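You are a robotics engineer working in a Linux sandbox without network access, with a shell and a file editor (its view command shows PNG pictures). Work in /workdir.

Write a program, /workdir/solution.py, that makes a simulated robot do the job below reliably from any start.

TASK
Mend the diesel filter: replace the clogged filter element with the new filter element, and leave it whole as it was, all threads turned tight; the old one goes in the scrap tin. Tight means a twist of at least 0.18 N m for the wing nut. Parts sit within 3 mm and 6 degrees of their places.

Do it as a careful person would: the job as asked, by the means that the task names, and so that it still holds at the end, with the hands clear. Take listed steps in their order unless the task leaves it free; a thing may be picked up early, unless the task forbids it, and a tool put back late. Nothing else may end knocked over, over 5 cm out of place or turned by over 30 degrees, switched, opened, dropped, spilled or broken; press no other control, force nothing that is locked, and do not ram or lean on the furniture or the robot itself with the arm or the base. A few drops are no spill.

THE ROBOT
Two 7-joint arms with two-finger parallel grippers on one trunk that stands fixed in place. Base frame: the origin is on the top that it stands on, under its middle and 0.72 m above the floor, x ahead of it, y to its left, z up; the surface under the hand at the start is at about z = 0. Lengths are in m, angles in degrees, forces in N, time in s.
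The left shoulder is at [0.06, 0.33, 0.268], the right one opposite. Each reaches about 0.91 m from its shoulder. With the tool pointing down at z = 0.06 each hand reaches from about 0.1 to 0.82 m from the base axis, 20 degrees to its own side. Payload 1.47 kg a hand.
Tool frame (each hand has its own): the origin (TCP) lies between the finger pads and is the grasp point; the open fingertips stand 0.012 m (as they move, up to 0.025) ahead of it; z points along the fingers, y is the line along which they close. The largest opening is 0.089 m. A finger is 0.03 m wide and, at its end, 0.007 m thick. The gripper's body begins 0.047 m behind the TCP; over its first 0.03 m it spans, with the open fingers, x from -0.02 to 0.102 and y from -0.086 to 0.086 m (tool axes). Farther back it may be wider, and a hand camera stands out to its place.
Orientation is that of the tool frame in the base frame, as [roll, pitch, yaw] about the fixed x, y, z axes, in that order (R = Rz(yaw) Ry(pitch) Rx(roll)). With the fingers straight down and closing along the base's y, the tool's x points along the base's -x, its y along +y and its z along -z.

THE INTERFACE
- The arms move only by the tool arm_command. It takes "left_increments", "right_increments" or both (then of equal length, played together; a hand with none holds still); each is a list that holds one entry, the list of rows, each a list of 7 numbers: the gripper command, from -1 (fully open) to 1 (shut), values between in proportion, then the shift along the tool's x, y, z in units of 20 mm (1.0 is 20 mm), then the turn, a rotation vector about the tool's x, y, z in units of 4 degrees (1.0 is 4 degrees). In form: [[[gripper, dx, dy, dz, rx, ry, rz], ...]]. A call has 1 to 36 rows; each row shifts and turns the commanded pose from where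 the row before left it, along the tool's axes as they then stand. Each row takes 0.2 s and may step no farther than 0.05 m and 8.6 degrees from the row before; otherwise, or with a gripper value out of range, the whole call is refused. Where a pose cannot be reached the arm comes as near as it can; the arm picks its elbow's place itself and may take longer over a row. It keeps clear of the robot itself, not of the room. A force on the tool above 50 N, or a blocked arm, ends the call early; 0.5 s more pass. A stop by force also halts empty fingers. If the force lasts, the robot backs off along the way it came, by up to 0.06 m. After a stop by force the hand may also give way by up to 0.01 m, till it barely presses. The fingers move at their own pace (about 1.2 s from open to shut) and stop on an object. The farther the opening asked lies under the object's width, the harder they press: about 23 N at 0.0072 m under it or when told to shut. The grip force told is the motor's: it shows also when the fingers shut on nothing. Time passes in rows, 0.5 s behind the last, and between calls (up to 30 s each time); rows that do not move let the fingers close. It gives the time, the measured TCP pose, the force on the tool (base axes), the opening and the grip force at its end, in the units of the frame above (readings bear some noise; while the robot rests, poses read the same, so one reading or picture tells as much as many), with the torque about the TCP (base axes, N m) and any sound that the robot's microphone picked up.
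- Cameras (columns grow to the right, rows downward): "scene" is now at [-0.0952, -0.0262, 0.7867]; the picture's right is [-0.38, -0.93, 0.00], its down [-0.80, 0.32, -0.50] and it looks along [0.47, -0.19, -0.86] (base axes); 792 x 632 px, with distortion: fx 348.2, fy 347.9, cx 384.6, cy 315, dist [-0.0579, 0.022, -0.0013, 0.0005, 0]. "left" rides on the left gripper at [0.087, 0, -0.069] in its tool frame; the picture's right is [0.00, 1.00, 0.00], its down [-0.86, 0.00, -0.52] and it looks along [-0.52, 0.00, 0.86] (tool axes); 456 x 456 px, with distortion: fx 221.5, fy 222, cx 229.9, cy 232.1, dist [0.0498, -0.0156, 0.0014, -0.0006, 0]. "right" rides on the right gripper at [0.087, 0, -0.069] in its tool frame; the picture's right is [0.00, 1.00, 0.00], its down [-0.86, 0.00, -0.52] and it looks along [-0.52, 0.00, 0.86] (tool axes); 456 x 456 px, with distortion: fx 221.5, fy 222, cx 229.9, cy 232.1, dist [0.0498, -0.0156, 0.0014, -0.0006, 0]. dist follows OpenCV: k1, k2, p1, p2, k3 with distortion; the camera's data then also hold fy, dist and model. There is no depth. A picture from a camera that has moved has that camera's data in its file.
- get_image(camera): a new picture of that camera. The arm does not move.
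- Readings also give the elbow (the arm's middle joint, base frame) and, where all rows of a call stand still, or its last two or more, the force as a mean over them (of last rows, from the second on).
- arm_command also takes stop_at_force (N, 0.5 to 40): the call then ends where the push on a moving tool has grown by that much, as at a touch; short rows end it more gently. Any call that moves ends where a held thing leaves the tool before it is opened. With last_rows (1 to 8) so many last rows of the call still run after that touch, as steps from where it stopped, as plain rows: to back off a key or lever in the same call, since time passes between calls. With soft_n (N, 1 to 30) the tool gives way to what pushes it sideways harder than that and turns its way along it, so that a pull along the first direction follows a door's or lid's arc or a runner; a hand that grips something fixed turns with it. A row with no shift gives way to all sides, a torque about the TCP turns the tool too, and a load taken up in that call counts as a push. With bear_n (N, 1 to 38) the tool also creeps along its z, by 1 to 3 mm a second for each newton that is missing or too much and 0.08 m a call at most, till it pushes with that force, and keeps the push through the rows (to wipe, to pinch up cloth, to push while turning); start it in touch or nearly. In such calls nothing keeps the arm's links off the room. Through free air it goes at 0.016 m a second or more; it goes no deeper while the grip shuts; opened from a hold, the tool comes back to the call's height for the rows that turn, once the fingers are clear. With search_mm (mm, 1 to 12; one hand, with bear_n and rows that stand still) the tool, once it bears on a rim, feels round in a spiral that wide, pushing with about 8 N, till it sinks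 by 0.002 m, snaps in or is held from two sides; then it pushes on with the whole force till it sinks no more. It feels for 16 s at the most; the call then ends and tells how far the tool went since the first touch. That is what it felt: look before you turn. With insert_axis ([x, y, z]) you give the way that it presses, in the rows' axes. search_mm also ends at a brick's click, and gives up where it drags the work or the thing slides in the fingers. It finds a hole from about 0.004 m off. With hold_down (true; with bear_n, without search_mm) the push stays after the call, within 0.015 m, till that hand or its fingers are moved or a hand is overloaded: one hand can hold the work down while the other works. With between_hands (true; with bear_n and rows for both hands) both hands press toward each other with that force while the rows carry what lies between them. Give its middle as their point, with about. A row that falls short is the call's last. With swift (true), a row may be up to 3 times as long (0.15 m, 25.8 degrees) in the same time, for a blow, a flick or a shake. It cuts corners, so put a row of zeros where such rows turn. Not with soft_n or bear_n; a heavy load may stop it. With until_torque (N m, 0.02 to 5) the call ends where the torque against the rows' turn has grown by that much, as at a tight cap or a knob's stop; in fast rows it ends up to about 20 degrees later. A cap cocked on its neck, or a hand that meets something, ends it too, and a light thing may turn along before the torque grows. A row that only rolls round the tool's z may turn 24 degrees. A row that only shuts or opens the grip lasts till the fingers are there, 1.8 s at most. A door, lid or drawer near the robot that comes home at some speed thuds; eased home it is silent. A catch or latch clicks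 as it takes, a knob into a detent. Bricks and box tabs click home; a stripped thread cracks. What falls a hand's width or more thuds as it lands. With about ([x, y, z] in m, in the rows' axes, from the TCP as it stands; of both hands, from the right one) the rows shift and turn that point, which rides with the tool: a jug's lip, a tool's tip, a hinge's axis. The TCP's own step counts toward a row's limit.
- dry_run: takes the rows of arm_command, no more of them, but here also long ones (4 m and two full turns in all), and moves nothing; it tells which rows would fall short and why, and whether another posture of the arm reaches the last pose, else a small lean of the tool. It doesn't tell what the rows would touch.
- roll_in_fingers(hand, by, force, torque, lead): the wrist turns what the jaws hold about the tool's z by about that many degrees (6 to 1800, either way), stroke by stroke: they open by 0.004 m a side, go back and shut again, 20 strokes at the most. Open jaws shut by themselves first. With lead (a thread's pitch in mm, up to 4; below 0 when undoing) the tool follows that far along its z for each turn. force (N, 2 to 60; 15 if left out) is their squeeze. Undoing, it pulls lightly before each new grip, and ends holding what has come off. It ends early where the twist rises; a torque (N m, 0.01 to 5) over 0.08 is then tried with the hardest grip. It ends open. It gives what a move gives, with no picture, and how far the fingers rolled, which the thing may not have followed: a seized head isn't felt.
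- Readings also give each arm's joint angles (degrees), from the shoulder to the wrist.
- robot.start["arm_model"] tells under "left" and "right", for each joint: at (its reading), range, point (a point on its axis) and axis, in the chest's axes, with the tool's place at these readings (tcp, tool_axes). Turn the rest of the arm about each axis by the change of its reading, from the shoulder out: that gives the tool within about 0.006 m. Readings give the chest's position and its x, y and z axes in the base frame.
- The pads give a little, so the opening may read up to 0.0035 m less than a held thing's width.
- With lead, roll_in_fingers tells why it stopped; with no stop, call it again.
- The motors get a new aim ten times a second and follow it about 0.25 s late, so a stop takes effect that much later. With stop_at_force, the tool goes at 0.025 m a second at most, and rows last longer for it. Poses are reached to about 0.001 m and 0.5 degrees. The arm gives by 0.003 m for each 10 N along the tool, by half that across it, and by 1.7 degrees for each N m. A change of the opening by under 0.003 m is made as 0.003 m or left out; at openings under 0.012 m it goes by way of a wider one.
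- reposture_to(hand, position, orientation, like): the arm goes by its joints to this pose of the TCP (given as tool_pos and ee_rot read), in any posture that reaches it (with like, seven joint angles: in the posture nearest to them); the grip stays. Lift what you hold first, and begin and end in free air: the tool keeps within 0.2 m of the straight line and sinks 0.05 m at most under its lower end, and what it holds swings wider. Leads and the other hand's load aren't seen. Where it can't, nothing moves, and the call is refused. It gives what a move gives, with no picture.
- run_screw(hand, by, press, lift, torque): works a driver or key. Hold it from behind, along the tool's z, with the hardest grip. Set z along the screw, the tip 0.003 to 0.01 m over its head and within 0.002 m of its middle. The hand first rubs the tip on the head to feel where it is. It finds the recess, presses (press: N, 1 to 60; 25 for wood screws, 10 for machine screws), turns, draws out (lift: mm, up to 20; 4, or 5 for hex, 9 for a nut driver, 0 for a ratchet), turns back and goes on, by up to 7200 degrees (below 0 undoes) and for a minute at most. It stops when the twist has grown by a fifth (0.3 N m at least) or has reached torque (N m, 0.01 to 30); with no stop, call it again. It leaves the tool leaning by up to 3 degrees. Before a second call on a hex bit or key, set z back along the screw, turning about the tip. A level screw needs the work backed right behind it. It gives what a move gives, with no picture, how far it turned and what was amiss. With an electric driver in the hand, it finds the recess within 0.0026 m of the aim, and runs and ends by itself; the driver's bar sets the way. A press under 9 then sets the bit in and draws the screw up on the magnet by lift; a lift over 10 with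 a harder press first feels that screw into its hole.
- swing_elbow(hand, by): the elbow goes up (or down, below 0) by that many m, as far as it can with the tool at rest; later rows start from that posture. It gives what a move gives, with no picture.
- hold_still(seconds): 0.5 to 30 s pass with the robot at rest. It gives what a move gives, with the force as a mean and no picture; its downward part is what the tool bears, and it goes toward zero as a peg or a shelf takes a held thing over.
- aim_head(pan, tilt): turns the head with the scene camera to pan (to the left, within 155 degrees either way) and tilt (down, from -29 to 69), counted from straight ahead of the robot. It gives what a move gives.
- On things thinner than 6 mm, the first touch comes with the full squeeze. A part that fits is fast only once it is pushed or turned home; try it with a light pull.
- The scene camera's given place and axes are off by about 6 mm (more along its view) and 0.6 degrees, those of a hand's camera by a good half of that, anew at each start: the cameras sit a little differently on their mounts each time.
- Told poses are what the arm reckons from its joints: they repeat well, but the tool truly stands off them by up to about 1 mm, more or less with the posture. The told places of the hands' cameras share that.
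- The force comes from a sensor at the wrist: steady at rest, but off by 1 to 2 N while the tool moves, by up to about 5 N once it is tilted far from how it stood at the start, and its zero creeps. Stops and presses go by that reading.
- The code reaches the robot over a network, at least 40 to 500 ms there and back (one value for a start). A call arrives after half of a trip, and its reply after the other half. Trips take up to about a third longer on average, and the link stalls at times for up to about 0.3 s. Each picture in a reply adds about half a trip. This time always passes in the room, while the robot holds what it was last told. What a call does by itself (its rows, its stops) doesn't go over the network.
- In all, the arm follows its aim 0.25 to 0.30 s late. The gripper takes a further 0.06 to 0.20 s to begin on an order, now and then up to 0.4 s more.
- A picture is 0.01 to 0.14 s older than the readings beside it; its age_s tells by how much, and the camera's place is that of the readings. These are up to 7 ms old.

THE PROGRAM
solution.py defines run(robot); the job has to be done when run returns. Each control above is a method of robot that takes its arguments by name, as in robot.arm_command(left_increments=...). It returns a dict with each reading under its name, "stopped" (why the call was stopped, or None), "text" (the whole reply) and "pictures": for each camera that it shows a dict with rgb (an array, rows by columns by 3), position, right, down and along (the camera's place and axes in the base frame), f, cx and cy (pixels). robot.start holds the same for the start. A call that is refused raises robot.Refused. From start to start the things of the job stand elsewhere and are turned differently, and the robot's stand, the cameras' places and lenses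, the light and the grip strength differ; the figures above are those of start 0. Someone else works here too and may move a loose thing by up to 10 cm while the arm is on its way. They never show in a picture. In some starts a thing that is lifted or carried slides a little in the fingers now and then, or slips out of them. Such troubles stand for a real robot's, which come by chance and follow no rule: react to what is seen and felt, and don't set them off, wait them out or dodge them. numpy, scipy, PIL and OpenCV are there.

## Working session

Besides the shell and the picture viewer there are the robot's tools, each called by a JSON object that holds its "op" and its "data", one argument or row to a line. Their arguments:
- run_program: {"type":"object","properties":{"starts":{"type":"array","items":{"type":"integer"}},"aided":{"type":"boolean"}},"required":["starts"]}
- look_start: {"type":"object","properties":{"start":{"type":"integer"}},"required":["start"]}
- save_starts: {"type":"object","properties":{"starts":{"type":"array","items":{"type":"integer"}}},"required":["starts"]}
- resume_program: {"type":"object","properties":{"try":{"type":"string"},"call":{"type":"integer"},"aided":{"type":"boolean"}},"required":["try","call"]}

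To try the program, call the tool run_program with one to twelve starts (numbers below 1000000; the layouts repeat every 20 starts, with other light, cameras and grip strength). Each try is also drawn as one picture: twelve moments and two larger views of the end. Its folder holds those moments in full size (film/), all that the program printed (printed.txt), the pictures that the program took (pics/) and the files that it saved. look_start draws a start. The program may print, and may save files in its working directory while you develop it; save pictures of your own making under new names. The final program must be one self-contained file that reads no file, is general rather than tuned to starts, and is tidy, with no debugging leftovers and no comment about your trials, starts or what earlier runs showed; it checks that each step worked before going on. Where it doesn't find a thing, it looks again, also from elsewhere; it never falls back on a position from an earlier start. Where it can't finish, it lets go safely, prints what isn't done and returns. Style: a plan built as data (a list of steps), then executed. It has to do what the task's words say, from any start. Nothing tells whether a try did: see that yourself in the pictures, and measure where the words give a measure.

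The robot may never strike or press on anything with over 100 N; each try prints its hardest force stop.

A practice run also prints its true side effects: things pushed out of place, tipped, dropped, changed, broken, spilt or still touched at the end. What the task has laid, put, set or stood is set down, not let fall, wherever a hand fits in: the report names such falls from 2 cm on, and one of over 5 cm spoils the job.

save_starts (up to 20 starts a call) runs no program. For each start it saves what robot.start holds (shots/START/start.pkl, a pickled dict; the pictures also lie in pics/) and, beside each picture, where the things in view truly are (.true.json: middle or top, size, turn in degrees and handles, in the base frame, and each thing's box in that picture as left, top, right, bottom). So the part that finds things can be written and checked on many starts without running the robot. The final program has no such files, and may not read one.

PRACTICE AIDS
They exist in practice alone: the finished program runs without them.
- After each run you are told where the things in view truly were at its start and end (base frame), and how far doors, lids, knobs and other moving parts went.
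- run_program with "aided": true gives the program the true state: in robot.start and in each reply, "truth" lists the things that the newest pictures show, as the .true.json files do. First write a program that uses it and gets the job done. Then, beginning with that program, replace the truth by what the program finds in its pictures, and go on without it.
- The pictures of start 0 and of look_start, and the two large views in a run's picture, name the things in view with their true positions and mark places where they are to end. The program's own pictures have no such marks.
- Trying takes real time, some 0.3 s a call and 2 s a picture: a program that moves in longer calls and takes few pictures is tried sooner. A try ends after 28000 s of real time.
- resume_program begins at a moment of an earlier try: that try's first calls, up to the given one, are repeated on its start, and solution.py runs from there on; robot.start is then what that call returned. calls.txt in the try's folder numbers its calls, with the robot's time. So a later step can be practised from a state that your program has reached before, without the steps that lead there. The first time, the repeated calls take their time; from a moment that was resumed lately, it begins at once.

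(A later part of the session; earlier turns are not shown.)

```bash
cd /workdir && cat src/40_bench.py
```

```text
# ---------------------------------------------------------------- the things and the room between them

def ways_up(step, most):
    """Attitudes of a round thing, about so many degrees apart, up to the given tilt."""
    found = []
    for tilt in np.arange(0, most + 1, step):
        span = 180 if tilt == most else 360
        yaws = np.linspace(0, span, max(1, round(span * np.sin(np.radians(tilt)) / step)), endpoint=False)
        found += [turn('ZY', [yaw, tilt]) for yaw in yaws]
    return found


STANDING = [turn('z', yaw) for yaw in range(0, 180, 5)]
NUT_TILTS = [(x, 0) for x in range(-150, 181, 30)] + [(0, y) for y in (-55, -28, 28, 55)]
NUT_ATTITUDES = [turn('ZXY', [yaw, *tilt]) for yaw in range(0, 180, 20) for tilt in NUT_TILTS]


@dataclass(frozen=True)
class Kind:
    """How a thing looks and how it is handled; heights count from its foot."""
    title: str
    shape: Shape
    materials: tuple
    attitudes: list            # the ways in which it may lie
    seat: float = 0.0          # how far over the foot of the filter body it sits
    hold: float = 0.0          # the height of the grasp point when it is taken upright
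    mouth: float = 0.0         # the height at which its hole begins to fit the stud closely
    rights: float = 20.0       # the tilt from which it rocks upright by itself
    period: float = 30.0       # the turn about its axis from one way to grip it to the next
    either_end: bool = False   # whether it is the same upside down

    @property
    def round(self):
        return self.period < 90

    def rocks_up(self, thing):
        return min(thing.pose.tilt, 180 - thing.pose.tilt if self.either_end else 180) <= self.rights


def element(title, materials):
    return Kind(title, ELEMENT, materials, ways_up(18, 90), 0.020, 0.075, either_end=True)


KINDS = {
    'nut': Kind('wing nut', NUT, ('steel',), NUT_ATTITUDES, 0.130, 0.038, rights=30, period=180),
    'washer': Kind('copper washer', WASHER, ('copper',), ways_up(22.5, 90), 0.125, 0.0257, rights=60, either_end=True),
    'cover': Kind('filter cover', COVER, ('paint',), ways_up(22.5, 180), 0.0555, 0.084, 0.050, rights=25),
    'plate': Kind('pressure plate', PLATE, ('brass',), ways_up(22.5, 180), 0.090, 0.029, rights=70),
    'old': element('clogged filter element', ('soot',)),
    'new': element('new filter element', ('paper', 'steel')),
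    'tin': Kind('scrap tin', TIN, ('steel',), [turn('z', yaw) for yaw in range(0, 180, 12)], period=180),
    'body': Kind('filter body', BODY, ('steel',), STANDING, period=180),
}

TIN_RIMS = np.array([(53.4, 0, 35), (0, 48.4, 35), (-53.4, 0, 35), (0, -48.4, 35)]) * MM    # the middle of each side

UPRIGHT = 8                 # a thing tilted less than this stands
ON_ITS_SIDE = 97            # the tilt at which a thing that was upside down is laid on the way to standing
YAW_RANGE = (-265, 30)      # what the right wrist turns through
EASY_REACH = 0.63           # how far from the shoulder the hand still has some play
GRAZE = 3 * MM              # heights are known so much better than places
AMPLE = 12 * MM             # more room than this is no better


def windings(first, period):
    """The yaws within the wrist's range that lie a multiple of the period from the first."""
    low, high = YAW_RANGE
    return np.arange(low + (first - low) % period, high + 1e-6, period)


def between_jaws(thing, pose):
    """The opening at which the fingers of a tool at that pose meet the thing, and how far off centre that is."""
    x, y, z = pose.inward(thing.points).T
    y = y[(np.abs(x) < 0.015) & (np.abs(y) < FULLY_OPEN / 2) & (z < 0.0242)]
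    return (float(np.ptp(y)), (y.min() + y.max()) / 2) if len(y) else (0.0, 0.0)


def bites(thing, pose):
    """Where jaws with the axes of that pose would hold the thing between two facing spots, well within their pads.

    Gives the drawbacks, the grasp points, and the openings with which to come down to them.
    """
    x, y, z = pose.inward(thing.points).T
    across, tips = lattice(np.linspace(-0.56, 0.56, 5) * thing.shape.reach,
                           np.linspace(z.min(), z.max(), 16) + 3 * MM).T
    inset = np.minimum(0.015 - np.abs(x - across[:, None]), tips[:, None] - z)
    faces, depths, lows, highs = [], [], [], []
    for side in (1, -1):
        face = np.where(inset > -MM, side * y, -1).max(1)
        contact = (inset > 2.5 * MM) & (side * y > face[:, None] - 0.6 * MM)
        faces.append(side * face)
        depths.append(np.max(inset - 4 * np.abs(face[:, None] - side * y), 1))
        lows.append([np.where(contact, along, 1).min(1) for along in (x, z)])
        highs.append([np.where(contact, along, -1).max(1) for along in (x, z)])
    low, high, width, middle = np.max(lows, 0).T, np.min(highs, 0).T, faces[0] - faces[1], np.mean(faces, 0)
    skew = length(np.maximum(low - high, 0))
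    spot = np.clip(np.c_[across, tips - 0.014], np.minimum(low, high), np.maximum(low, high))
    positions = pose.outward(np.c_[across, middle, tips - [fingertip(w) for w in width]])
    lowest = pose.outward(np.c_[across, middle, tips])[:, 2] - 0.015 * abs(pose.axes[2, 0])
    passed = np.where(thing.points[:, 2] > lowest[:, None] - MM, np.abs(y - middle[:, None]), 0).max(1)
    openings = np.minimum(np.ceil(2 * passed / 0.004) * 0.004 + 0.01, FULLY_OPEN)
    sound = (skew < 0.3 * width) & (width > 3 * MM) & (passed < 0.0415) & (np.min(depths, 0) > 2 * MM)
    sound &= (tips - z.min() < 0.062) & (tips - spot[:, 1] < 0.03) & (lowest > thing.points[:, 2].min())
    shallow = np.maximum(6 * MM - np.min(depths, 0), 0)
    costs = (0.2 * length(spot - np.c_[across, tips - 0.016]) + 0.06 * length(spot) + skew + 4 * shallow) / MM
    return costs[sound], positions[sound], openings[sound]


def approaches(thing, leans):
    """Stances at the thing's middle, from all sides and with these leans, each with what its jaws could bite."""
    axes = thing.pose.axes
    for yaw, lean in product(windings(heading(axes[:, 2 if abs(axes[2, 2]) < 0.99 else 0]), 15), leans):
        stance = Stance(thing.middle, yaw, lean)
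        costs, positions, openings = bites(thing, stance.pose)
        yield stance, costs + (lean / 25) ** 2, positions, openings


def footprint(load, lean):
    """The point under the middle of a load, from the grasp point at yaw 0 and that lean, and its radius round it."""
    points = Stance(np.zeros(3), 0, lean).pose.outward(load.points)
    foot = at((points.min(0) + points.max(0)) / 2, points[:, 2].min())
    return foot, length((points - foot)[:, :2]).max()


class Bench:
    """What is known of the things on the bench, and where that leaves room for the hand."""

    def __init__(self):
        self.board, self.things = None, {}

    def others(self, *names):
        return [thing for name, thing in self.things.items() if name not in names]

    def seat(self, name):
        """The part as it sits in the whole filter."""
        return Thing(KINDS[name].shape, self.things['body'].pose @ Pose(KINDS[name].seat * UP))

    @property
    def stud_top(self):
        return self.things['body'].pose.outward(BODY.height * UP)

    def on_stud(self, thing):
        return length((thing.pose.origin - self.stud_top)[:2]) < 6 * MM and thing.pose.tilt < 2 * UPRIGHT

    def threaded(self, name):
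        """Whether the part is known to be on the stud."""
        return name in self.things and self.on_stud(self.things[name])

    def note(self, name, thing):
        """Notes where a thing is; what is on the stud goes along with the filter body."""
        if name == 'body':
            motion = thing.pose @ self.things[name].pose.inverse()
            self.things.update({part: old.carried(motion) for part, old in self.things.items() if self.on_stud(old)})
        self.things[name] = thing

    def stands(self, name):
        """Whether the thing stands upright on the board or beside it."""
        thing = self.things[name]
        inside = 'tin' in self.things and self.in_tin(thing)
        return thing.pose.tilt < UPRIGHT and thing.pose.origin[2] < BOARD.height + 2 * MM and not inside

    def levelled(self, name, thing):
        """A nearly upright thing, made quite so and set on the floor that it is near."""
        floors = np.array([0, BOARD.height, BOARD.height + 0.012, self.seat(name).pose.origin[2]])
        z = thing.middle[2] - thing.shape.middle[2]
        floor = floors[np.argmin(np.abs(floors - z))]
        return upright(thing.shape, thing.middle, floor if abs(floor - z) < 2.5 * MM else z, thing.pose.yaw)

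    def in_tin(self, thing):
        return bool(np.all(np.abs(self.things['tin'].pose.inward(thing.middle)) < [0.04, 0.035, 0.05]))

    @staticmethod
    def room(clouds, things, ample=AMPLE):
        """For each cloud of points, its least distance from the things."""
        points = clouds.reshape(-1, 3)
        gaps = np.full(len(points), ample)
        for thing in things:
            near = np.flatnonzero(length(points - thing.middle) < thing.shape.reach + ample)
            gaps[near] = np.minimum(gaps[near], thing.distance(points[near]))
        return gaps.reshape(clouds.shape[:-1]).min(-1)

    def oddness(self, thing, others):
        """1 if the thing would be sunk into something, and a little if it would hover over the board."""
        solids, core = [self.board, *others], thing.pose.outward(thing.shape.skin - 1.5 * MM * thing.shape.normals)
        sunk = np.mean(np.minimum(self.room(core[:, None], solids), core[:, 2] + MM) < 0) > 0.12
        hovers = self.board.distance(at(thing.middle, 0.007)) < 0 and self.room(thing.points, solids) > 4 * MM
        return max(float(sunk), 0.2 * hovers)

    def grounded(self, thing):
        """The thing let down on the board or the bench, if it seems to hover just over it."""
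        gap = min(self.room(thing.points, [self.board]), thing.points[:, 2].min())
        return thing.carried(Pose(-gap * UP)) if 0 < gap < GRAZE else thing

    def drawback(self, stance, positions, things):
        """What speaks against the stance at each of the positions, in mm of room; infinite where the hand doesn't fit.

        Nothing is known of what stands round the board, so the hand had better be high where it is far out.
        """
        clouds = outline(stance.but(position=GRAZE * UP)) + positions[:, None]
        room, lowest = self.room(clouds, things), clouds[:, clouds[0, :, 2] < clouds[0, :, 2].min() + 0.02]
        ground = np.minimum(self.room(lowest, [self.board]), lowest[..., 2].min(-1))
        beyond = self.board.distance(clouds[:, ::7] * [1, 1, 0] + 0.007 * UP)
        exposed = np.mean((beyond > 0) * np.maximum(0.06 + beyond - clouds[:, ::7, 2], 0), -1)
        return np.where((room > 1.5 * MM) & (ground > GRAZE), (0.3 * exposed - room) / MM, np.inf)

    def plain_grips(self, name, thing):
        """The ways to take the part from above where it stands as that thing, each with its drawback."""
        kind = KINDS[name]
        position = thing.pose.outward(kind.hold * UP)
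        yaws = windings(thing.pose.yaw if not kind.round else 0, kind.period)
        width = between_jaws(thing, Stance(position, yaws[0]).pose)[0]
        if self.on_stud(thing):
            return [(0, Stance(position, yaws[yaws < 10].max(), 0, width + 0.016))]
        grips = [(penalty + 0.005 * abs(yaw), Stance(position, yaw, 0, width + slack))
                 for yaw in yaws for slack, penalty in ((0.016, 0), (0.008, 5))]
        return [(penalty + self.drawback(grip, position[None], self.others(name))[0], grip) for penalty, grip in grips]

    def roomy(self, name, options):
        """Those of the options (a drawback, a grip on the part, and more) that have room, about the best first."""
        options, others = sorted(options, key=lambda option: option[0]), self.others(name)
        for first in range(0, len(options), 150):
            yield from best_first([(cost + self.drawback(grip, grip.position[None], others)[0], grip, *more)
                                   for cost, grip, *more in options[first:first + 150]])

    def pinches(self, name):
        """The ways to take a part from straight above however it lies, the best first."""
        return self.roomy(name, [(cost, stance.but(position=position, opening=opening))
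                                 for stance, *found in approaches(self.things[name], [0])
                                 for cost, position, opening in zip(*found)])

    def turnings(self, name, thing):
        """The ways to bring a part that lies so nearer to standing, the best first: a grip, and a lean to let go at."""
        kind, options = KINDS[name], []
        leans = np.arange(-50, 76, 5)
        ups = np.array([Stance(UP, 0, lean).pose.axes[2] for lean in leans]).T
        for stance, costs, positions, openings in approaches(thing, range(-40, 61, 10)):
            load = thing.carried(stance.pose.inverse())
            cosines = load.pose.axes[:, 2] @ ups
            tilts = np.degrees(np.arccos(np.clip(np.abs(cosines) if kind.either_end else cosines, -1, 1)))
            outcomes = np.where(tilts <= kind.rights, 0.5 * tilts, 60 + 0.3 * np.abs(tilts - ON_ITS_SIDE))
            clear = np.min(hand_hull(0) @ ups, 0) - np.min(load.points @ ups, 0) + stance.pose.inward(positions) @ ups
            totals = np.where(clear > 0, costs[:, None] + outcomes + (leans / 25) ** 2, np.inf)
            options += [(total.min(), stance.but(position=position, opening=opening), leans[total.argmin()])
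                        for total, position, opening in zip(totals, positions, openings) if np.isfinite(total.min())]
        return self.roomy(name, options)

    def landings(self, load, stance, spots, drawbacks, yaws, things):
        """Stances with that lean and opening that stand the load (in the tool's frame) on one of the spots."""
        foot, sample, found = footprint(load, stance.lean)[0], load.points[::1 + len(load.points) // 150], []
        for yaw in yaws if len(spots) else ():
            positions = spots - turn('z', yaw) @ foot
            turned = stance.but(position=GRAZE * UP, yaw=yaw)
            costs = drawbacks + self.drawback(turned, positions, things) + 0.005 * abs(yaw - stance.yaw)
            costs[self.room(turned.pose.outward(sample) + positions[:, None], things) < 2 * MM] = np.inf
            for _ in range(3):
                best = np.argmin(costs)
                found.append((costs[best], stance.but(position=positions[best], yaw=yaw)))
                costs[length(spots - spots[best]) < 0.06] = np.inf
        return found

    def free_spots(self, radius, things):
        """The spots of the board that may have room for something of that radius, and their drawbacks."""
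        spots = board_spots(self.board, 0.75 * radius + 2 * MM, 0.012)
        free = self.room(spots[:, None] + np.outer(np.arange(0.001, 0.07, 0.006), UP), things, radius + 0.03) - radius
        inset = np.min(BOARD.hull.max(0)[:2] - np.abs(self.board.pose.inward(spots)[:, :2]), -1) - radius
        stretch = np.maximum(length(spots[:, :2] - SHOULDER) - EASY_REACH, 0)
        drawbacks = 20 * length((spots - self.stud_top)[:, :2]) + 0.4 * (stretch - free - np.minimum(inset, 0.015)) / MM
        drawbacks -= np.minimum(np.minimum(free, inset), 0) / MM
        return spots[free > -0.3 * radius], drawbacks[free > -0.3 * radius]

    def handy(self, name, landed):
        """Whether a part that is let go so can be taken again: from above, or, if it lies, so as to stand it up."""
        kind = KINDS[name]
        if kind.rocks_up(landed):
            standing = upright(kind.shape, landed.middle, BOARD.height, landed.pose.yaw)
            return any(cost < -3 for cost, _ in self.plain_grips(name, standing))
        return any(kind.rocks_up(landed.carried(grip.but(lean=lean).pose @ grip.pose.inverse()))
                   for grip, lean in islice(self.turnings(name, landed), 1))

    def on_board(self, name, load, stance):
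        """The ways to stand the part on a free spot of the board, the best first.

        One spot is kept for the cover, and a part that will go on lying is taken well away from where it lies.
        """
        things, booked = self.others(name), []
        if 'tin' in self.things:
            things.append(Thing(ELEMENT, self.things['tin'].pose))
        if name != 'cover' and self.threaded('cover'):
            spots, drawbacks = self.free_spots(COVER.radius, things)
            booked = [Thing(COVER, Pose(spot)) for spot in spots[np.argsort(drawbacks)[:1]]]
        spots, drawbacks = self.free_spots(footprint(load, stance.lean)[1], things + booked)
        if name in self.things and not KINDS[name].rocks_up(load.carried(stance.pose)):
            drawbacks += 20 * (length((spots - self.things[name].middle)[:, :2]) < 0.1)
        goals = best_first(self.landings(load, stance, spots, drawbacks, windings(0, 45), things))
        return chain((goal for goal in goals if self.handy(name, load.carried(goal.pose))), goals)

    def into_tin(self, name, load, stance):
        """The ways to stand the part in the middle of the tin, the best first."""
        tin = self.things['tin'].pose
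        spot = tin.outward(3 * MM * UP) + footprint(load, stance.lean)[1] * np.sin(np.radians(tin.tilt)) * UP
        return best_first(self.landings(load, stance, spot[None], 0, windings(tin.yaw, 45), self.others(name)))

    def tin_grips(self):
        """For a tin that hangs over the board's edge: grips on its wall, and the shift that draws it onto the board."""
        tin, others, halves = self.things['tin'], self.others('tin'), BOARD.hull.max(0) - 0.012
        middle = self.board.pose.inward(tin.middle)
        shift = at(self.board.pose.axes @ (np.clip(middle, -halves, halves) - middle), 0)
        if tin.pose.tilt < 5 or not 5 * MM < length(shift) < 0.042 or self.room(tin.points + shift, others) < 3 * MM:
            return [], shift
        rim = max(tin.pose.outward(TIN_RIMS), key=lambda point: point[2])
        grips = [Stance(rim + 0.01 * UP, yaw, 0, 0.026) for yaw in windings(heading(rim - tin.middle) + 90, 180)]
        costs = [self.drawback(grip, grip.position + [0 * shift, shift], others).max() for grip in grips]
        return best_first(zip(costs, grips)), shift

    def drags(self, name):
        """The ways to draw a low part to a free spot with a corner of the shut fingers, the best first.

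        Each is the stance that touches its top, and the shift.
        """
        thing, others, options = self.things[name], self.others(name), []
        tops = thing.points[thing.points[:, 2] > thing.points[:, 2].max() - MM]
        spots, drawbacks = self.free_spots(thing.shape.radius + 0.015, others)
        ways = np.linspace(0, 1, 5)[:, None] * ((spots - thing.middle) * [1, 1, 0])[:, None]
        handy = [(cost, way) for cost, way in zip(drawbacks, ways) if 0.025 < length(way[-1]) < 0.06
                 and self.room(thing.points + way[1:, None] + 2 * MM * UP, [self.board, *others]).min() > 0]
        for cost, way in sorted(handy, key=lambda option: option[0])[:8] if np.ptp(thing.points[:, 2]) < 0.04 else ():
            spot = 0.7 * tops[np.argmax(tops @ way[-1])] + 0.3 * tops.mean(0)
            for yaw, lean in product(windings(0, 30), (-25, -15, 20, 35)):
                stance = Stance(np.zeros(3), yaw, lean, 0)
                touch = spot - stance.pose.outward(np.array([-0.015 * np.sign(lean), 0, fingertip(0)]))
                total = 0.3 * cost + self.drawback(stance, touch + way, others).max()
                options.append((total, stance.but(position=touch), way[-1]))
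        return best_first(options)


def best_first(options):
    """The options that have a finite drawback, without it, in its order."""
    return [option[1:] if len(option) > 2 else option[1]
            for option in sorted(options, key=lambda option: option[0]) if np.isfinite(option[0])]
```

```bash
cd /workdir && sed -n 1,345p src/50_job.py
```

```text
# ---------------------------------------------------------------- the job

STACK = ('old', 'plate', 'cover', 'washer', 'nut')      # as the filter is found, from the bottom up
TALLEST = BOARD.height + BODY.height + NUT.height       # nothing on the board can stand higher
PITCH = 1.5 * MM
ALOFT = 0.35                                            # at this height the hand may swing about
TIGHT = 0.23                                            # N m; the filter body itself turns at not much more

# Slacks: the doubt in a pose, in m along and radians about the base axes.
LEVEL = np.array([0.004, 0.004, 0.0001, 0.001, 0.001, 0.15])
STILL = np.array([0.001, 0.001, 0.0001, 0.001, 0.001, 0.02])
ROUGH = np.array([0.02, 0.02, 0.0004, 0.001, 0.001, 0.1])
HELD = np.array([0.001, 0.0005, 0.0001, 0.002, 0.002, 0.02])
SLID = np.array([0.003, 0.0005, 0.003, 0.005, 0.05, 0.02])
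SEATED = np.array([0.0002, 0.0002, 0.004, 0.03, 0.03, 0.02])

# Shares of a thing's edges that have to show: where it is expected, where it is sought, and if it shows nowhere else.
CONFIRMED, FOUND, LIKELY = 0.37, 0.425, 0.31

# Where the hand looks from: x, y, z and yaw. First in the base frame, then from the board's middle.
LOOKOUTS = ((0.38, 0.05, 0.38, 0), (0.33, -0.05, 0.38, -90), (0.27, 0.05, 0.38, -180),
            (0.5, -0.2, 0.38, 0), (0.4, 0.2, 0.38, -30))
STATIONS = ((0.2, 0, 0.38, 0), (0.02, 0, 0.38, 0), (0, -0.125, 0.38, -90), (-0.06, 0, 0.38, -180))
FAR_STATIONS = ((0.1, 0.15, 0.36, -230), (-0.1, -0.2, 0.36, -150), (0.1, -0.3, 0.36, -60), (0.2, 0.12, 0.36, 20))
# The views round the filter: yaw, lean, height, and how far back from the stud.
ROUND = ((-180, 0, 0.3, 0), (-180, 0, 0.2, 0), (-90, 0, 0.2, 0), (0, 0, 0.3, 0), (0, -25, 0.215, 0.03), (0, 0, 0.2, 0))
SIDES = ((-0.03, 0.07, 0), (0.06, 0, 0), (-0.03, -0.07, 0))      # the views round any other place
OUT_OF_THE_WAY = Stance(np.array([0.25, 0.52, 0.42]), 0)

# The heights at which a loose thing may rest: on the bench, and, counted from its seat, on the filter.
LOW_FLOORS, PERCHES = (0, 0.005, 0.01, 0.015, 0.021, 0.027), np.arange(-0.021, 0.05, 0.007)

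# Where a hole is sought (mm) if it isn't found at the first try; a held part is less sure along x.
FEELING = np.array([(0, 0), (1.1, 0), (-1.1, 0), (0, 1), (0, -1), (2.2, 0), (-2.2, 0), (1.1, 1), (-1.1, -1)]) * MM


class Job:
    """The steps of the plan, and the skills that they are made of. The right hand does the work."""

    def __init__(self, robot):
        self.robot, self.hand, self.left, self.bench = robot, Hand(robot, 'right'), Hand(robot, 'left'), Bench()
        self.held = self.load = None    # the name of the part in the hand, and that part in the tool's frame
        self.width = 0.0                # the opening at which the jaws last closed on a part
        self.tare = 0.0                 # the upward force that the empty hand reads
        self.lost = {}                  # for a thing that has to be sought, where it was last
        self.failures = []              # the grips that have failed since the last one that held
        self.views = self.stock = None  # the latest survey, while it holds; an early one and what was known then

    # -------- getting about

    def route(self, start, goal, load=None):
        """Up, across and down: the corners of a way that passes over everything."""
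        top = max([0 if load else TALLEST] + [thing.points[:, 2].max() for thing in self.bench.others()])
        points = np.vstack([hand_hull(0), load.points]) if load else hand_hull(0)
        level = top + 0.015 - min(np.min(points @ start.but(lean=lean).pose.axes[2])
                                  for lean in np.linspace(start.lean, goal.lean, 5))
        return [start.at_height(max(level, start.position[2])), goal.at_height(max(level, goal.position[2])), goal]

    def glide(self, goal):
        """Goes straight to the stance through free air; if the arm falls short, it comes back."""
        hand, start = self.hand, self.hand.aim
        if goal.gap(start.pose) > MM or abs(goal.yaw - start.yaw) > 1 or goal.opening != start.opening:
            try:
                hand.move(goal, step=0.025 if self.load else 0.04)
            except Shortfall:
                hand.move(start)
                raise
            hand.reckon()
            self.check_load()

    def travel(self, goal):
        """Goes to the stance over everything, and on the way mends the arm's posture if need be."""
        hand = self.hand
        up, across, goal = self.route(hand.aim, goal.but(opening=0) if self.load else goal, self.load)
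        self.glide(up)
        self.glide(across)
        aloft = across.at_height(max(across.position[2], ALOFT))
        if hand.cramp > 60 and hand.reaches([aloft]):
            self.glide(aloft)
            with suppress(self.robot.Refused):
                hand.reposture(aloft)
        self.glide(goal)

    def reachable(self, goals, start=None, load=None):
        """The first of the goals that the arm can get to, by way of the start if there is one."""
        hand = self.hand
        lead, start = (self.route(hand.aim, start), start) if start else ([], hand.aim)
        return next((goal for goal in islice(goals, 16) if hand.reaches(lead + self.route(start, goal, load))), None)

    def go_home(self):
        """Goes up over the board, and into the usual posture if the arm has lost it."""
        hand, home = self.hand, Stance(at(self.bench.board.middle, ALOFT), -90, opening=0 if self.load else FULLY_OPEN)
        with suppress(Trouble):
            hand.move(hand.aim.at_height(max(hand.aim.position[2], ALOFT)))
        with suppress(Trouble):
            if hand.reaches([home]):
                self.glide(home)
        if hand.cramp > 30 or hand.miss(home) > 8 * MM:
            hand.reposture(home)

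    # -------- looking

    def look_from(self, stance):
        self.travel(stance)
        return self.hand.look()

    def survey(self, stations):
        """Views of the bench from those stations that the arm reaches."""
        stances = [Stance(at(self.bench.board.middle, 0) + place, yaw) for *place, yaw in stations]
        return [self.look_from(stance) for stance in stances if self.reachable([stance])]

    def find_filter(self):
        """Finds the filter by its painted cover, and the board under it."""
        self.left.move(OUT_OF_THE_WAY, step=0.04)
        bench, steel, lid = self.bench, KINDS['body'].materials, BOARD.height + KINDS['cover'].seat
        for *place, yaw in LOOKOUTS:
            views = [self.look_from(Stance(np.array(place), yaw))]
            for lead in leads(COVER, ('paint',), views, [], at(place, lid + 0.04))[0][:6]:
                covers = scan(COVER, ('paint',), views, patch(lead, 0.04, 0.003), [np.eye(3)], [lid], 2)
                cover = settle(covers, ('paint',), views, [], LEVEL, 0)
                bodies = scan(BODY, steel, views, patch(cover.thing.middle, 0.006, 0.003), STANDING, [BOARD.height], 2)
                body = settle(bodies, steel, views, [cover.thing], LEVEL, 0)
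                if min(cover.edges, body.edges) > 0.45:
                    boards = [Thing(BOARD, body.thing.pose @ Pose((x, 0, -BOARD.height))) for x in (0.075, -0.075)]
                    bench.board = settle(boards, ('wood',), views, [body.thing, cover.thing], ROUGH, 0).thing
                    bench.things = {'body': body.thing}
                    bench.things.update({name: bench.seat(name) for name in STACK})
                    return
        raise Trouble('the filter is not to be seen')

    def recalibrate(self, views, names):
        """Fits the camera's mount, the board and these parts of the filter to the views; gives the parts."""
        bench = self.bench
        *parts, board = calibrate(self.hand.mount, views, [*map(bench.things.get, names), bench.board],
                                  [ROUGH] * len(names) + [ROUGH + [0, 0, 0.003, 0, 0, 0]])
        bench.board = upright(BOARD, board.middle, 0, board.pose.yaw)
        bench.note('body', bench.levelled('body', parts[0]))
        for view in (*self.views, *views):
            view.refresh()
        return parts

    def measure(self):
        """Surveys the bench and goes round the filter, to learn just where it stands and how the camera sits."""
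        bench = self.bench
        self.views = self.survey(STATIONS)
        balance(self.hand.mount, self.views, bench.board, bench.others())
        self.recalibrate(self.views, ('body', 'cover'))
        close = [self.look_from(Stance(at(bench.stud_top, z) + turn('z', yaw)[:, 0] * back, yaw, lean))
                 for yaw, lean, z, back in ROUND]
        self.recalibrate(close, ('body', 'cover'))
        z = bench.seat('nut').pose.origin[2]
        bench.things['nut'], = scan(NUT, ('steel',), close, patch(bench.stud_top, 0.002, 0.001), STANDING, [z], 1)
        body, cover, nut = self.recalibrate(close, ('body', 'cover', 'nut'))
        if judge(body, ('steel',), close, [cover]).edges < 0.4:
            raise Trouble('the pictures of the filter do not agree')
        bench.things['nut'] = upright(NUT, bench.stud_top, z, nut.pose.yaw)

    def take_stock(self):
        """Keeps a survey of the bench, against which a part that gets lost will stand out."""
        self.views = self.views or self.survey(STATIONS)
        self.stock = self.views, dict(self.bench.things)

    def in_the_way(self, name, views):
        """All that may hide the thing in these views."""
        return self.bench.others(name) + [self.load.carried(view.tool) for view in views if self.load]

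    def sighted(self, name, view, slack=LEVEL):
        """Whether the view shows the thing about where it is thought to be; notes just where."""
        kind, thing, others = KINDS[name], self.bench.things[name], self.in_the_way(name, [view])
        if kind.round and thing.pose.tilt < UPRIGHT:
            slack = slack * [1, 1, 1, 1, 1, 0.001]
        sighting = settle([thing], kind.materials, [view], others, slack, rounds=int(name != 'body'))
        if sighting.trust > CONFIRMED:
            self.bench.note(name, sighting.thing)
        return sighting.trust > CONFIRMED

    def forget(self, name, shift=0):
        """Notes that the thing has to be sought anew, first at that shift from where it was."""
        self.lost[name] = self.bench.things.pop(name).middle + shift

    def confirm(self, name, view, slack=LEVEL):
        if not self.sighted(name, view, slack):
            if name != 'body':
                self.forget(name)
            else:
                self.inspect(name, self.bench.stud_top, [BOARD.height], 0.12)
            raise Trouble(f'the {KINDS[name].title} is not where it was')

    def look_round(self, place, z):
        """Views of a place from three sides and as nearly above it as the arm gets; none if it is too far out."""
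        hand, away = self.hand, heading(self.bench.stud_top - place)
        inward = unit(at(self.bench.board.middle - place, 0))
        yaws = sorted(windings(0, 45), key=lambda yaw: abs(wrapped(yaw - away)) + 0.1 * abs(yaw - hand.aim.yaw))
        for back, yaw in product((0, 0.06, 0.12), yaws):
            stances = [Stance(at(place, z) + back * inward + turn('z', yaw) @ side, yaw) for side in SIDES]
            way = [corner for leg in zip([hand.aim, *stances], stances) for corner in self.route(*leg, self.load)]
            if back * inward @ turn('z', yaw)[:, 0] < 0.03 and hand.reaches(way):
                return [self.look_from(stance) for stance in stances]
        return []

    def inspect(self, name, place, floors=LOW_FLOORS, half=0.03, enough=FOUND):
        """Takes a close look at a place; True if the thing is there, in whatever way it lies."""
        bench, kind = self.bench, KINDS[name]
        far_out = np.clip(bench.board.distance(at(place, 0.007)) - 0.1, 0, 0.11)
        hang = self.load.points[:, 2].max() if self.load else 0
        views = self.look_round(place, 0.2 + max(0.4 * max(floors), half - 0.03, far_out, hang))
        if not views:
            return False
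        others = self.in_the_way(name, views)
        starts = scan(kind.shape, kind.materials, views, patch(place, half, 0.0025), kind.attitudes, floors)
        if kind.seat and length((place - bench.stud_top)[:2]) < half:
            ways = [np.eye(3)] if kind.round else STANDING
            heights = bench.seat(name).pose.origin[2] + np.arange(0, 0.009, 0.002)
            starts += scan(kind.shape, kind.materials, views, patch(bench.stud_top, MM, MM), ways, heights, 1)
        sighting = settle(starts, kind.materials, views, others, oddness=bench.oddness if kind.seat else None)
        if sighting.trust - sighting.luck < enough or sighting.extent < 200 or sighting.oddness == 1:
            return False
        thing = sighting.thing
        if kind.either_end and thing.pose.tilt > 90:
            thing = centred(kind.shape, thing.middle, thing.pose.axes @ turn('x', 180))
        if thing.pose.tilt < (UPRIGHT if name != 'tin' else 3):
            thing = adjust([bench.levelled(name, thing)], [LEVEL], views, others)[0]
        bench.note(name, bench.grounded(thing))
        return True

    def places(self, name, views, earlier):
        """Where the views suggest that the thing may be, the likeliest first, with the floors to try there."""
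        bench, kind = self.bench, KINDS[name]
        if name == 'tin':
            spots = patch(bench.board.middle, 0.22, 0.005)
            tins = scan(TIN, kind.materials, views, spots, kind.attitudes, (0, 0.008, BOARD.height), 3)
            return [(tin.middle, LOW_FLOORS) for tin in tins]
        around, found = at(bench.board.middle, 0.008 + 0.45 * kind.shape.height), []
        if earlier:
            now, then = ([thing for key, thing in known.items() if key not in ('body', 'tin')]
                         for known in (bench.things, earlier[1]))
            points, heats = leads(kind.shape, kind.materials, views, now, around, (earlier[0], then))
            found = [(point, LOW_FLOORS) for point in points[heats > 0.12][:3]]
            perches = bench.seat(name).pose.origin[2] + PERCHES
            on_filter = bench.stud_top, perches[perches < bench.stud_top[2] + 0.003], 0.04
            found.insert(int(np.sum(heats[:1] > 0.25)), on_filter)
        points = leads(kind.shape, kind.materials[:1], views, bench.others(), around)[0]
        points = [point for point in points[:3] if all(length(point - other) > 0.03 for other, *_ in found)]
        return found + [(point, LOW_FLOORS) for point in points]

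    def search(self, name):
        """The places to try for a thing: where it was last, what a survey suggests, and what a wider one does."""
        if name in self.lost:
            yield [self.lost.pop(name)]
        self.views = self.views or self.survey(STATIONS)
        comparable = self.stock and self.views is not self.stock[0] and len(self.views) == len(self.stock[0])
        yield from self.places(name, self.views, self.stock if comparable else None)
        yield from self.places(name, self.survey(FAR_STATIONS), None)

    def locate(self, name):
        """Seeks the thing all over the bench, unless its place is known."""
        if name in self.bench.things:
            return
        tried = []
        for place in self.search(name):
            if self.inspect(name, *place):
                return
            tried.append(place)
        if not any(self.inspect(name, *place, enough=LIKELY) for place in tried):
            raise Trouble(f'the {KINDS[name].title} is not to be found')

    # -------- taking and putting

    def holds(self):
        """Whether the jaws are still on what they closed on; they get time to close again if they have given."""
        if abs(self.hand.opening - self.width) > 2 * MM or self.hand.read('finger_force') < 12:
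            self.hand.rest(1.5)
        return abs(self.hand.opening - self.width) < 2.8 * MM

    def check_load(self):
        if self.load and not self.holds():
            raise Trouble(f'the {KINDS[self.held].title} has slipped out of the hand')

    def has_failed(self, grip):
        return any(grip.gap(failure.pose) < 0.025 for failure in self.failures)

    def plain_grip(self, name):
        """The best way to take the part upright from above, if there is one."""
        thing = self.bench.things[name]
        if thing.pose.tilt < UPRIGHT or self.bench.on_stud(thing):
            return self.reachable(sorted(best_first(self.bench.plain_grips(name, thing)), key=self.has_failed))

    def grasp(self, name, grip):
        """Closes the jaws on the part, after a look from just above it and another from between the fingers."""
        hand, bench = self.hand, self.bench
        planned, on_stud = bench.things[name], bench.threaded(name)
        top = max(planned.points[:, 2].max(), on_stud * bench.stud_top[2])
        self.failures.append(grip)
        view = self.look_from(grip.shifted((top + 0.012 - outline(grip)[:, 2].min()) * UP))
        if on_stud:
            self.confirm('body', view)
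        self.confirm(name, view)
        seen = bench.things[name]
        motion = seen.pose @ planned.pose.inverse()
        position = bench.stud_top if on_stud else motion.outward(grip.position)
        grip = grip.but(position=at(position, grip.position[2]), yaw=grip.yaw + motion.yaw)
        hand.move(grip.at_height(hand.aim.position[2]))
        short = hand.feel_down(grip.position[2], 0.004, 5)
        if short > 0.2 * MM:
            hand.move(hand.aim.shifted(MM * UP))
        there = short < 3 * MM and (on_stud or self.sighted(name, hand.look(), STILL))
        if not there or apart(bench.things[name], seen) > 5 * MM:
            self.forget(name)
            raise Trouble(f'the fingers did not get round the {KINDS[name].title}')
        bench.things[name], self.tare, self.views = seen, hand.read('force')[2], None
        hand.set_jaws(0)
        self.width = hand.opening
        if not 0.66 * self.width < between_jaws(seen, grip.pose)[0] < 2 * self.width + 1.5 * MM:
            self.forget(name)
            raise Trouble(f'the jaws did not close on the {KINDS[name].title}')

    def lift(self, name):
        """Lifts the part that the jaws have closed on, till it is clear of the stud or of the ground."""
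        hand, on_stud = self.hand, self.bench.threaded(name)
        if on_stud and name == 'nut':
            self.unscrew()
        thing = self.bench.things.pop(name)
        load = thing.carried(hand.aim.pose.inverse())
        self.held, self.load = name, load.nudged([0, -between_jaws(load, Pose())[1], 0, 0, 0, 0])
        start, rise = hand.aim, 0.015 + on_stud * (self.bench.stud_top - thing.pose.origin)[2]
        if not hand.move(start.shifted(rise * UP), 0.005, stop_at_force=8):
            hand.feel_down(start.position[2], 0.005, 5)
            self.held = self.load = None
            raise Trouble(f'the {KINDS[name].title} is stuck')
        self.check_load()
        self.failures.clear()

    def let_go(self, thing):
        """Opens the jaws a little and draws them up off the load, which then stands as that thing."""
        hand = self.hand
        self.check_load()
        self.bench.things[self.held], self.held, self.load = thing, None, None
        hand.set_jaws(min(self.width + 0.012, FULLY_OPEN))
        hand.move(hand.aim.shifted((thing.points[:, 2].max() + 0.012 - outline(hand.aim)[:, 2].min()) * UP), 0.015)

    def set_down(self, goal, leeway=0.014):
        """Sets the load down by touch; it may have slid down in the fingers by the leeway."""
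        self.travel(goal.shifted((leeway + 0.012) * UP))
```

```bash
cd /workdir && sed -n 346,680p src/50_job.py
```

```text
        for _ in range(2):
            above = self.hand.feel_down(goal.position[2] - 0.012, 0.0025, 2.5) - 0.012
            if above < 4 * MM:
                break
        if above > leeway:
            raise Trouble(f'something is in the way of the {KINDS[self.held].title}')
        self.let_go(self.load.carried(goal.pose))

    def moves(self, name):
        """Pairs of a grip and a landing on the board that bring the part nearer to standing free, the best first."""
        bench, tried = self.bench, set()
        plain = self.plain_grip(name)
        for grip, lean in [(plain, 0)] if plain else bench.turnings(name, bench.things[name]):
            if (grip.yaw, grip.lean) not in tried and len(tried) < 40 and (plain or not self.has_failed(grip)):
                tried.add((grip.yaw, grip.lean))
                if grip is plain or self.reachable([grip]):
                    load = bench.things[name].carried(grip.pose.inverse())
                    goal = self.reachable(bench.on_board(name, load, grip.but(lean=lean)), grip, load)
                    if goal:
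                        yield grip, goal

    def drag(self, name):
        """Draws a low part out of a tight place with the fingertips on its top; False if there is no way to."""
        hand = self.hand
        for touch, shift in self.bench.drags(name)[:16]:
            if self.reachable([touch.shifted(shift)], touch):
                self.travel(touch.shifted(0.015 * UP))
                self.forget(name, 0.7 * shift)
                self.views = None
                if hand.feel_down(touch.position[2] - 0.005, 0.002, 2.5) < 0.01:
                    hand.move(hand.aim.shifted(-1.5 * MM * UP))
                    hand.move(hand.aim.shifted(shift), 0.004)
                self.go_home()
                return True
        return False

    def clear(self, name):
        """Brings the part to stand upright and free, where it can be taken from above."""
        for _ in range(8):
            self.locate(name)
            if self.bench.stands(name) and self.plain_grip(name):
                return
            grip, goal = next(self.moves(name), (None, None))
            if not grip or len(self.failures) > 2:
                self.failures.clear()
                if self.drag(name):
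                    continue
            if not grip:
                self.forget(name)
                raise Trouble(f'there is no way to get at the {KINDS[name].title}')
            self.grasp(name, grip)
            self.lift(name)
            self.set_down(goal)
            if grip.lean or goal.lean:
                self.go_home()
            if grip.lean or goal.lean or not self.sighted(name, self.hand.look()):
                self.inspect(name, self.bench.things.pop(name).middle)
        raise Trouble(f'the {KINDS[name].title} will not stand')

    def take(self, name):
        """Takes the part upright from above."""
        self.locate(name)
        if not self.bench.threaded(name):
            self.clear(name)
        grip = self.plain_grip(name)
        if not grip:
            raise Trouble(f'the {KINDS[name].title} is out of reach')
        self.grasp(name, grip)
        self.lift(name)

    # -------- the wing nut

    def twist(self, yaw, **guard):
        """Turns the nut till the hand is at that yaw, following the thread."""
        aim = self.hand.aim
        goal = Stance(aim.position + PITCH * (yaw - aim.yaw) / 360 * UP, yaw, opening=0)
        return self.hand.move(goal, swing=15, **guard)

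    def regrip(self, yaw):
        """Lets go of the wings, swings back to that yaw, and takes them again."""
        wide = self.hand.aim.but(opening=2 * NUT.radius + 0.009)
        self.hand.follow([wide, *wide.toward(wide.but(yaw=yaw), swing=23), wide.but(yaw=yaw, opening=0)])
        if not self.holds():
            self.forget('nut')
            raise Trouble('the jaws did not close on the wings')

    def thread_holds(self):
        """Whether the nut withstands a light pull; if not, it stays lifted off the stud."""
        hand, start = self.hand, self.hand.aim
        for rise in (2.2 * MM, 3.6 * MM, 5 * MM):
            hand.follow([start.shifted(rise * UP)] * 5)
            if self.tare - hand.read('force')[2] > 2.5:
                return hand.move(start)
        return False

    def note_nut(self):
        """Notes the nut as standing on the stud's axis, where the jaws have it."""
        aim = self.hand.aim
        self.bench.things['nut'] = upright(NUT, self.bench.stud_top, aim.position[2] - KINDS['nut'].hold, aim.yaw)

    def unscrew(self):
        """Undoes the nut by half turns, till it comes away."""
        for _ in range(20):
            self.twist(0)
            if not self.thread_holds():
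                self.note_nut()
                return
            self.regrip(-180)
        raise Trouble('the wing nut does not come off')

    def start_thread(self):
        """Sets the held nut on the stud and gives it half a turn; True if the thread has caught."""
        hand, load = self.hand, self.load
        touch = self.bench.stud_top[2] + load.pose.origin[2]
        hand.move(hand.aim.at_height(touch + 0.006), 0.005)
        if not 0.2 * MM < hand.feel_down(touch - 0.005, 0.001, 3) < 0.01:
            return False
        self.check_load()
        self.held = self.load = None
        self.bench.things['nut'] = upright(NUT, self.bench.stud_top, self.bench.stud_top[2] - PITCH / 2)
        self.twist(-180)
        if self.thread_holds():
            hand.set_jaws(0.02)
            return True
        self.held, self.load = 'nut', load
        del self.bench.things['nut']
        return False

    def tighten(self):
        """Runs the nut down by half turns, then draws it tight in small steps, reading the torque at rest."""
        hand = self.hand
        if not self.bench.threaded('nut'):
            self.fit('nut')
        self.grasp('nut', *best_first(self.bench.plain_grips('nut', self.bench.things['nut'])))
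        for _ in range(20):
            if not self.twist(-180, until_torque=0.1):
                break
            self.regrip(0)
        torques = [0.0]
        while torques[-1] < TIGHT and len(torques) < 11:
            self.twist(hand.aim.yaw - 2.5)
            hand.rest()
            torques.append(hand.read('torque')[2])
        self.note_nut()
        hand.set_jaws(0.03)
        if max(torques) < 0.2:
            raise Trouble('the wing nut is not tight yet')
        if not self.sits('nut'):
            self.clear('nut')
            raise Trouble('the wing nut jammed before it was down')
        print(f'The wing nut is turned tight with {max(torques):.2f} N m.')

    # -------- the elements and the parts over them

    def steady_tin(self):
        """Draws the tin by its wall onto the board if it hangs over the edge, from where it would slide off."""
        hand = self.hand
        self.locate('tin')
        grips, shift = self.bench.tin_grips()
        grip = self.reachable(sorted(grips, key=self.has_failed))
        if grip and len(self.failures) < 3:
            self.grasp('tin', grip)
            self.forget('tin', shift)
            hand.move(hand.aim.shifted(shift), 0.004, stop_at_force=6)
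            hand.set_jaws(grip.opening)
            self.locate('tin')

    def scrap(self, name):
        """Sets the part down in the tin, standing or lying."""
        bench = self.bench
        if 'tin' in bench.things:
            self.inspect('tin', bench.things.pop('tin').middle)
        self.locate('tin')
        self.locate(name)
        lying = abs(bench.things[name].pose.tilt - 90) < 2 * UPRIGHT
        grip = self.reachable(filterfalse(self.has_failed, bench.pinches(name))) if lying else self.plain_grip(name)
        if bench.in_tin(bench.things[name]) and (len(self.failures) > 2 or not (grip or any(self.moves(name)))):
            return
        if grip:
            self.grasp(name, grip)
            self.lift(name)
        else:
            self.take(name)
        stance, tin = self.hand.aim.but(opening=self.width + 0.012), bench.things['tin']
        goal = self.reachable(bench.into_tin(name, self.load, stance), load=self.load)
        if not goal:
            raise Trouble('there is no way into the tin')
        self.confirm('tin', self.look_from(goal.shifted(0.08 * UP)))
        self.set_down(goal.shifted(bench.things['tin'].middle - tin.middle))
        if not (self.inspect(name, bench.things.pop(name).middle) and bench.in_tin(bench.things[name])):
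            raise Trouble(f'the {KINDS[name].title} is not in the tin')

    def line_up(self, offset):
        """Brings the load's hole over the stud, by what the picture shows of both."""
        hand, bench, kind = self.hand, self.bench, KINDS[self.held]

        def over_stud():
            down = Stance(np.zeros(3), 0, opening=0)
            hole, foot = (down.pose.outward(self.load.pose.outward(z * UP)) for z in (kind.mouth, 0))
            return down.but(position=bench.stud_top + 0.015 * UP - at(hole, foot[2]))

        view = self.look_from(over_stud())
        self.confirm('body', view)
        load = self.load.carried(view.tool)
        firm, slid = (settle([load], kind.materials, [view], bench.others(), slack, 1) for slack in (HELD, SLID))
        margin = 0.02 if apart(slid.thing, firm.thing) > 3 * MM else 0.12
        sighting = slid if slid.edges > firm.edges + margin else firm
        if sighting.edges < 0.25 or sighting.thing.pose.tilt > 6:
            raise Trouble(f'the {kind.title} has shifted in the fingers')
        self.load = sighting.thing.carried(view.tool.inverse())
        hand.move(over_stud().shifted(at(offset, 0)))

    def sits(self, name):
        """Whether a look from above shows the part down on its seat."""
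        bench, aim = self.bench, self.hand.aim
        view = self.look_from(Stance(at(bench.stud_top, max(aim.position[2], 0.21)), aim.yaw, opening=0.07))
        self.confirm('body', view)
        expected = Thing(KINDS[name].shape, Pose(bench.seat(name).pose.origin, bench.things[name].pose.axes))
        self.confirm(name, view, SEATED)
        if apart(bench.things[name], expected) > 3 * MM:
            return False
        bench.things[name] = expected
        return True

    def slide_on(self):
        """Lowers the load over the stud, slowly where it may meet something; True if it came down to its seat."""
        hand, name = self.hand, self.held
        hang = self.load.pose.origin[2]
        entry, seat = self.bench.stud_top[2] - KINDS[name].mouth + hang, self.bench.seat(name).pose.origin[2] + hang
        path = [hand.aim]
        for z, step in ((entry + 0.004, 0.004), (entry - 0.004, 0.001), (seat + 0.004, 0.004), (seat - 0.005, 0.0015)):
            path += path[-1].toward(hand.aim.at_height(z), step)
        hand.follow(path[1:], stop_at_force=2.5)
        if hand.aim.position[2] > seat + 0.005:
            return False
        self.let_go(self.bench.seat(name))
        if not self.sits(name):
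            raise Trouble(f'the {KINDS[name].title} does not sit right')
        return True

    def fit(self, name):
        """Puts the part on the stud: down on its seat, or, if it is the nut, with its thread started."""
        self.take(name)
        for offset in FEELING:
            self.line_up(offset)
            if self.start_thread() if name == 'nut' else self.slide_on():
                return
        raise Trouble(f'the {KINDS[name].title} does not go onto the stud')

    def check(self):
        """Makes sure that the clogged element is still in the tin, and leaves the hand clear."""
        bench = self.bench
        self.locate('tin')
        place = bench.things.pop('old', bench.things['tin']).middle
        if not (self.inspect('old', place) and bench.in_tin(bench.things['old'])):
            self.scrap('old')
        self.go_home()

    # -------- when something has gone wrong

    def regroup(self):
        """Gets the hand up and empty; what it still holds is set down on the board."""
        hand, self.views = self.hand, None
        hand.rest(1.5)
        if self.load and not self.holds():
            self.lost[self.held], self.held, self.load = hand.pose.origin, None, None
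        if not self.load and hand.aim.opening == 0:
            hand.set_jaws(min(max(hand.opening, self.width) + 0.012, FULLY_OPEN))
        stance = hand.aim.but(opening=self.width + 0.012)
        if self.bench.board:
            self.go_home()
        if self.load:
            name = self.held
            self.locate('tin')
            goal = self.reachable(self.bench.on_board(name, self.load, stance), load=self.load)
            if not goal:
                raise Trouble(f'there is no room to set the {KINDS[name].title} down')
            self.set_down(goal, leeway=0.035)
            self.inspect(name, self.bench.things.pop(name).middle)

    def leave_off(self):
        """Lowers what the hand may still hold till it rests on something, and lets go."""
        with suppress(Trouble, self.robot.Refused):
            if self.load:
                self.hand.feel_down(0, 0.004, 3)
                self.let_go(self.load.carried(self.hand.aim.pose))

    def attempt(self, action, *arguments, tries=10):
        """Does a step, beginning it anew after each trouble or fit that comes to nothing; False if it can't be done."""
        troubled, self.failures = False, []
        for number in range(tries + 1):
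            try:
                if troubled:
                    self.regroup()
                if number < tries:
                    action(self, *arguments)
                return number < tries
            except (Trouble, self.robot.Refused, ValueError, LookupError) as trouble:
                print(f'Trouble: {trouble}')
                troubled = True
        return False


PLAN = [
    ('find the filter', Job.find_filter),
    ('measure where the filter stands', Job.measure),
    ('find the scrap tin', Job.locate, 'tin'),
    ('find the new element', Job.locate, 'new'),
    ('have the scrap tin stand firm', Job.steady_tin),
    ('note how the bench looks', Job.take_stock),
    ('have the new element stand ready', Job.clear, 'new'),
    ('undo the wing nut and set it aside', Job.clear, 'nut'),
    ('set the copper washer aside', Job.clear, 'washer'),
    ('set the cover aside', Job.clear, 'cover'),
    ('set the pressure plate aside', Job.clear, 'plate'),
    ('put the clogged element in the scrap tin', Job.scrap, 'old'),
    ('fit the new element', Job.fit, 'new'),
    ('fit the pressure plate', Job.fit, 'plate'),
    ('fit the cover', Job.fit, 'cover'),
    ('fit the copper washer', Job.fit, 'washer'),
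    ('start the wing nut on its thread', Job.fit, 'nut'),
    ('tighten the wing nut', Job.tighten),
    ('check the work', Job.check),
]


def run(robot):
    job = Job(robot)
    for number, (_, *step) in enumerate(PLAN):
        if not job.attempt(*step):
            job.leave_off()
            print('Not done:', '; '.join(title for title, *_ in PLAN[number:]))
            return
    print('The filter is mended.')
```

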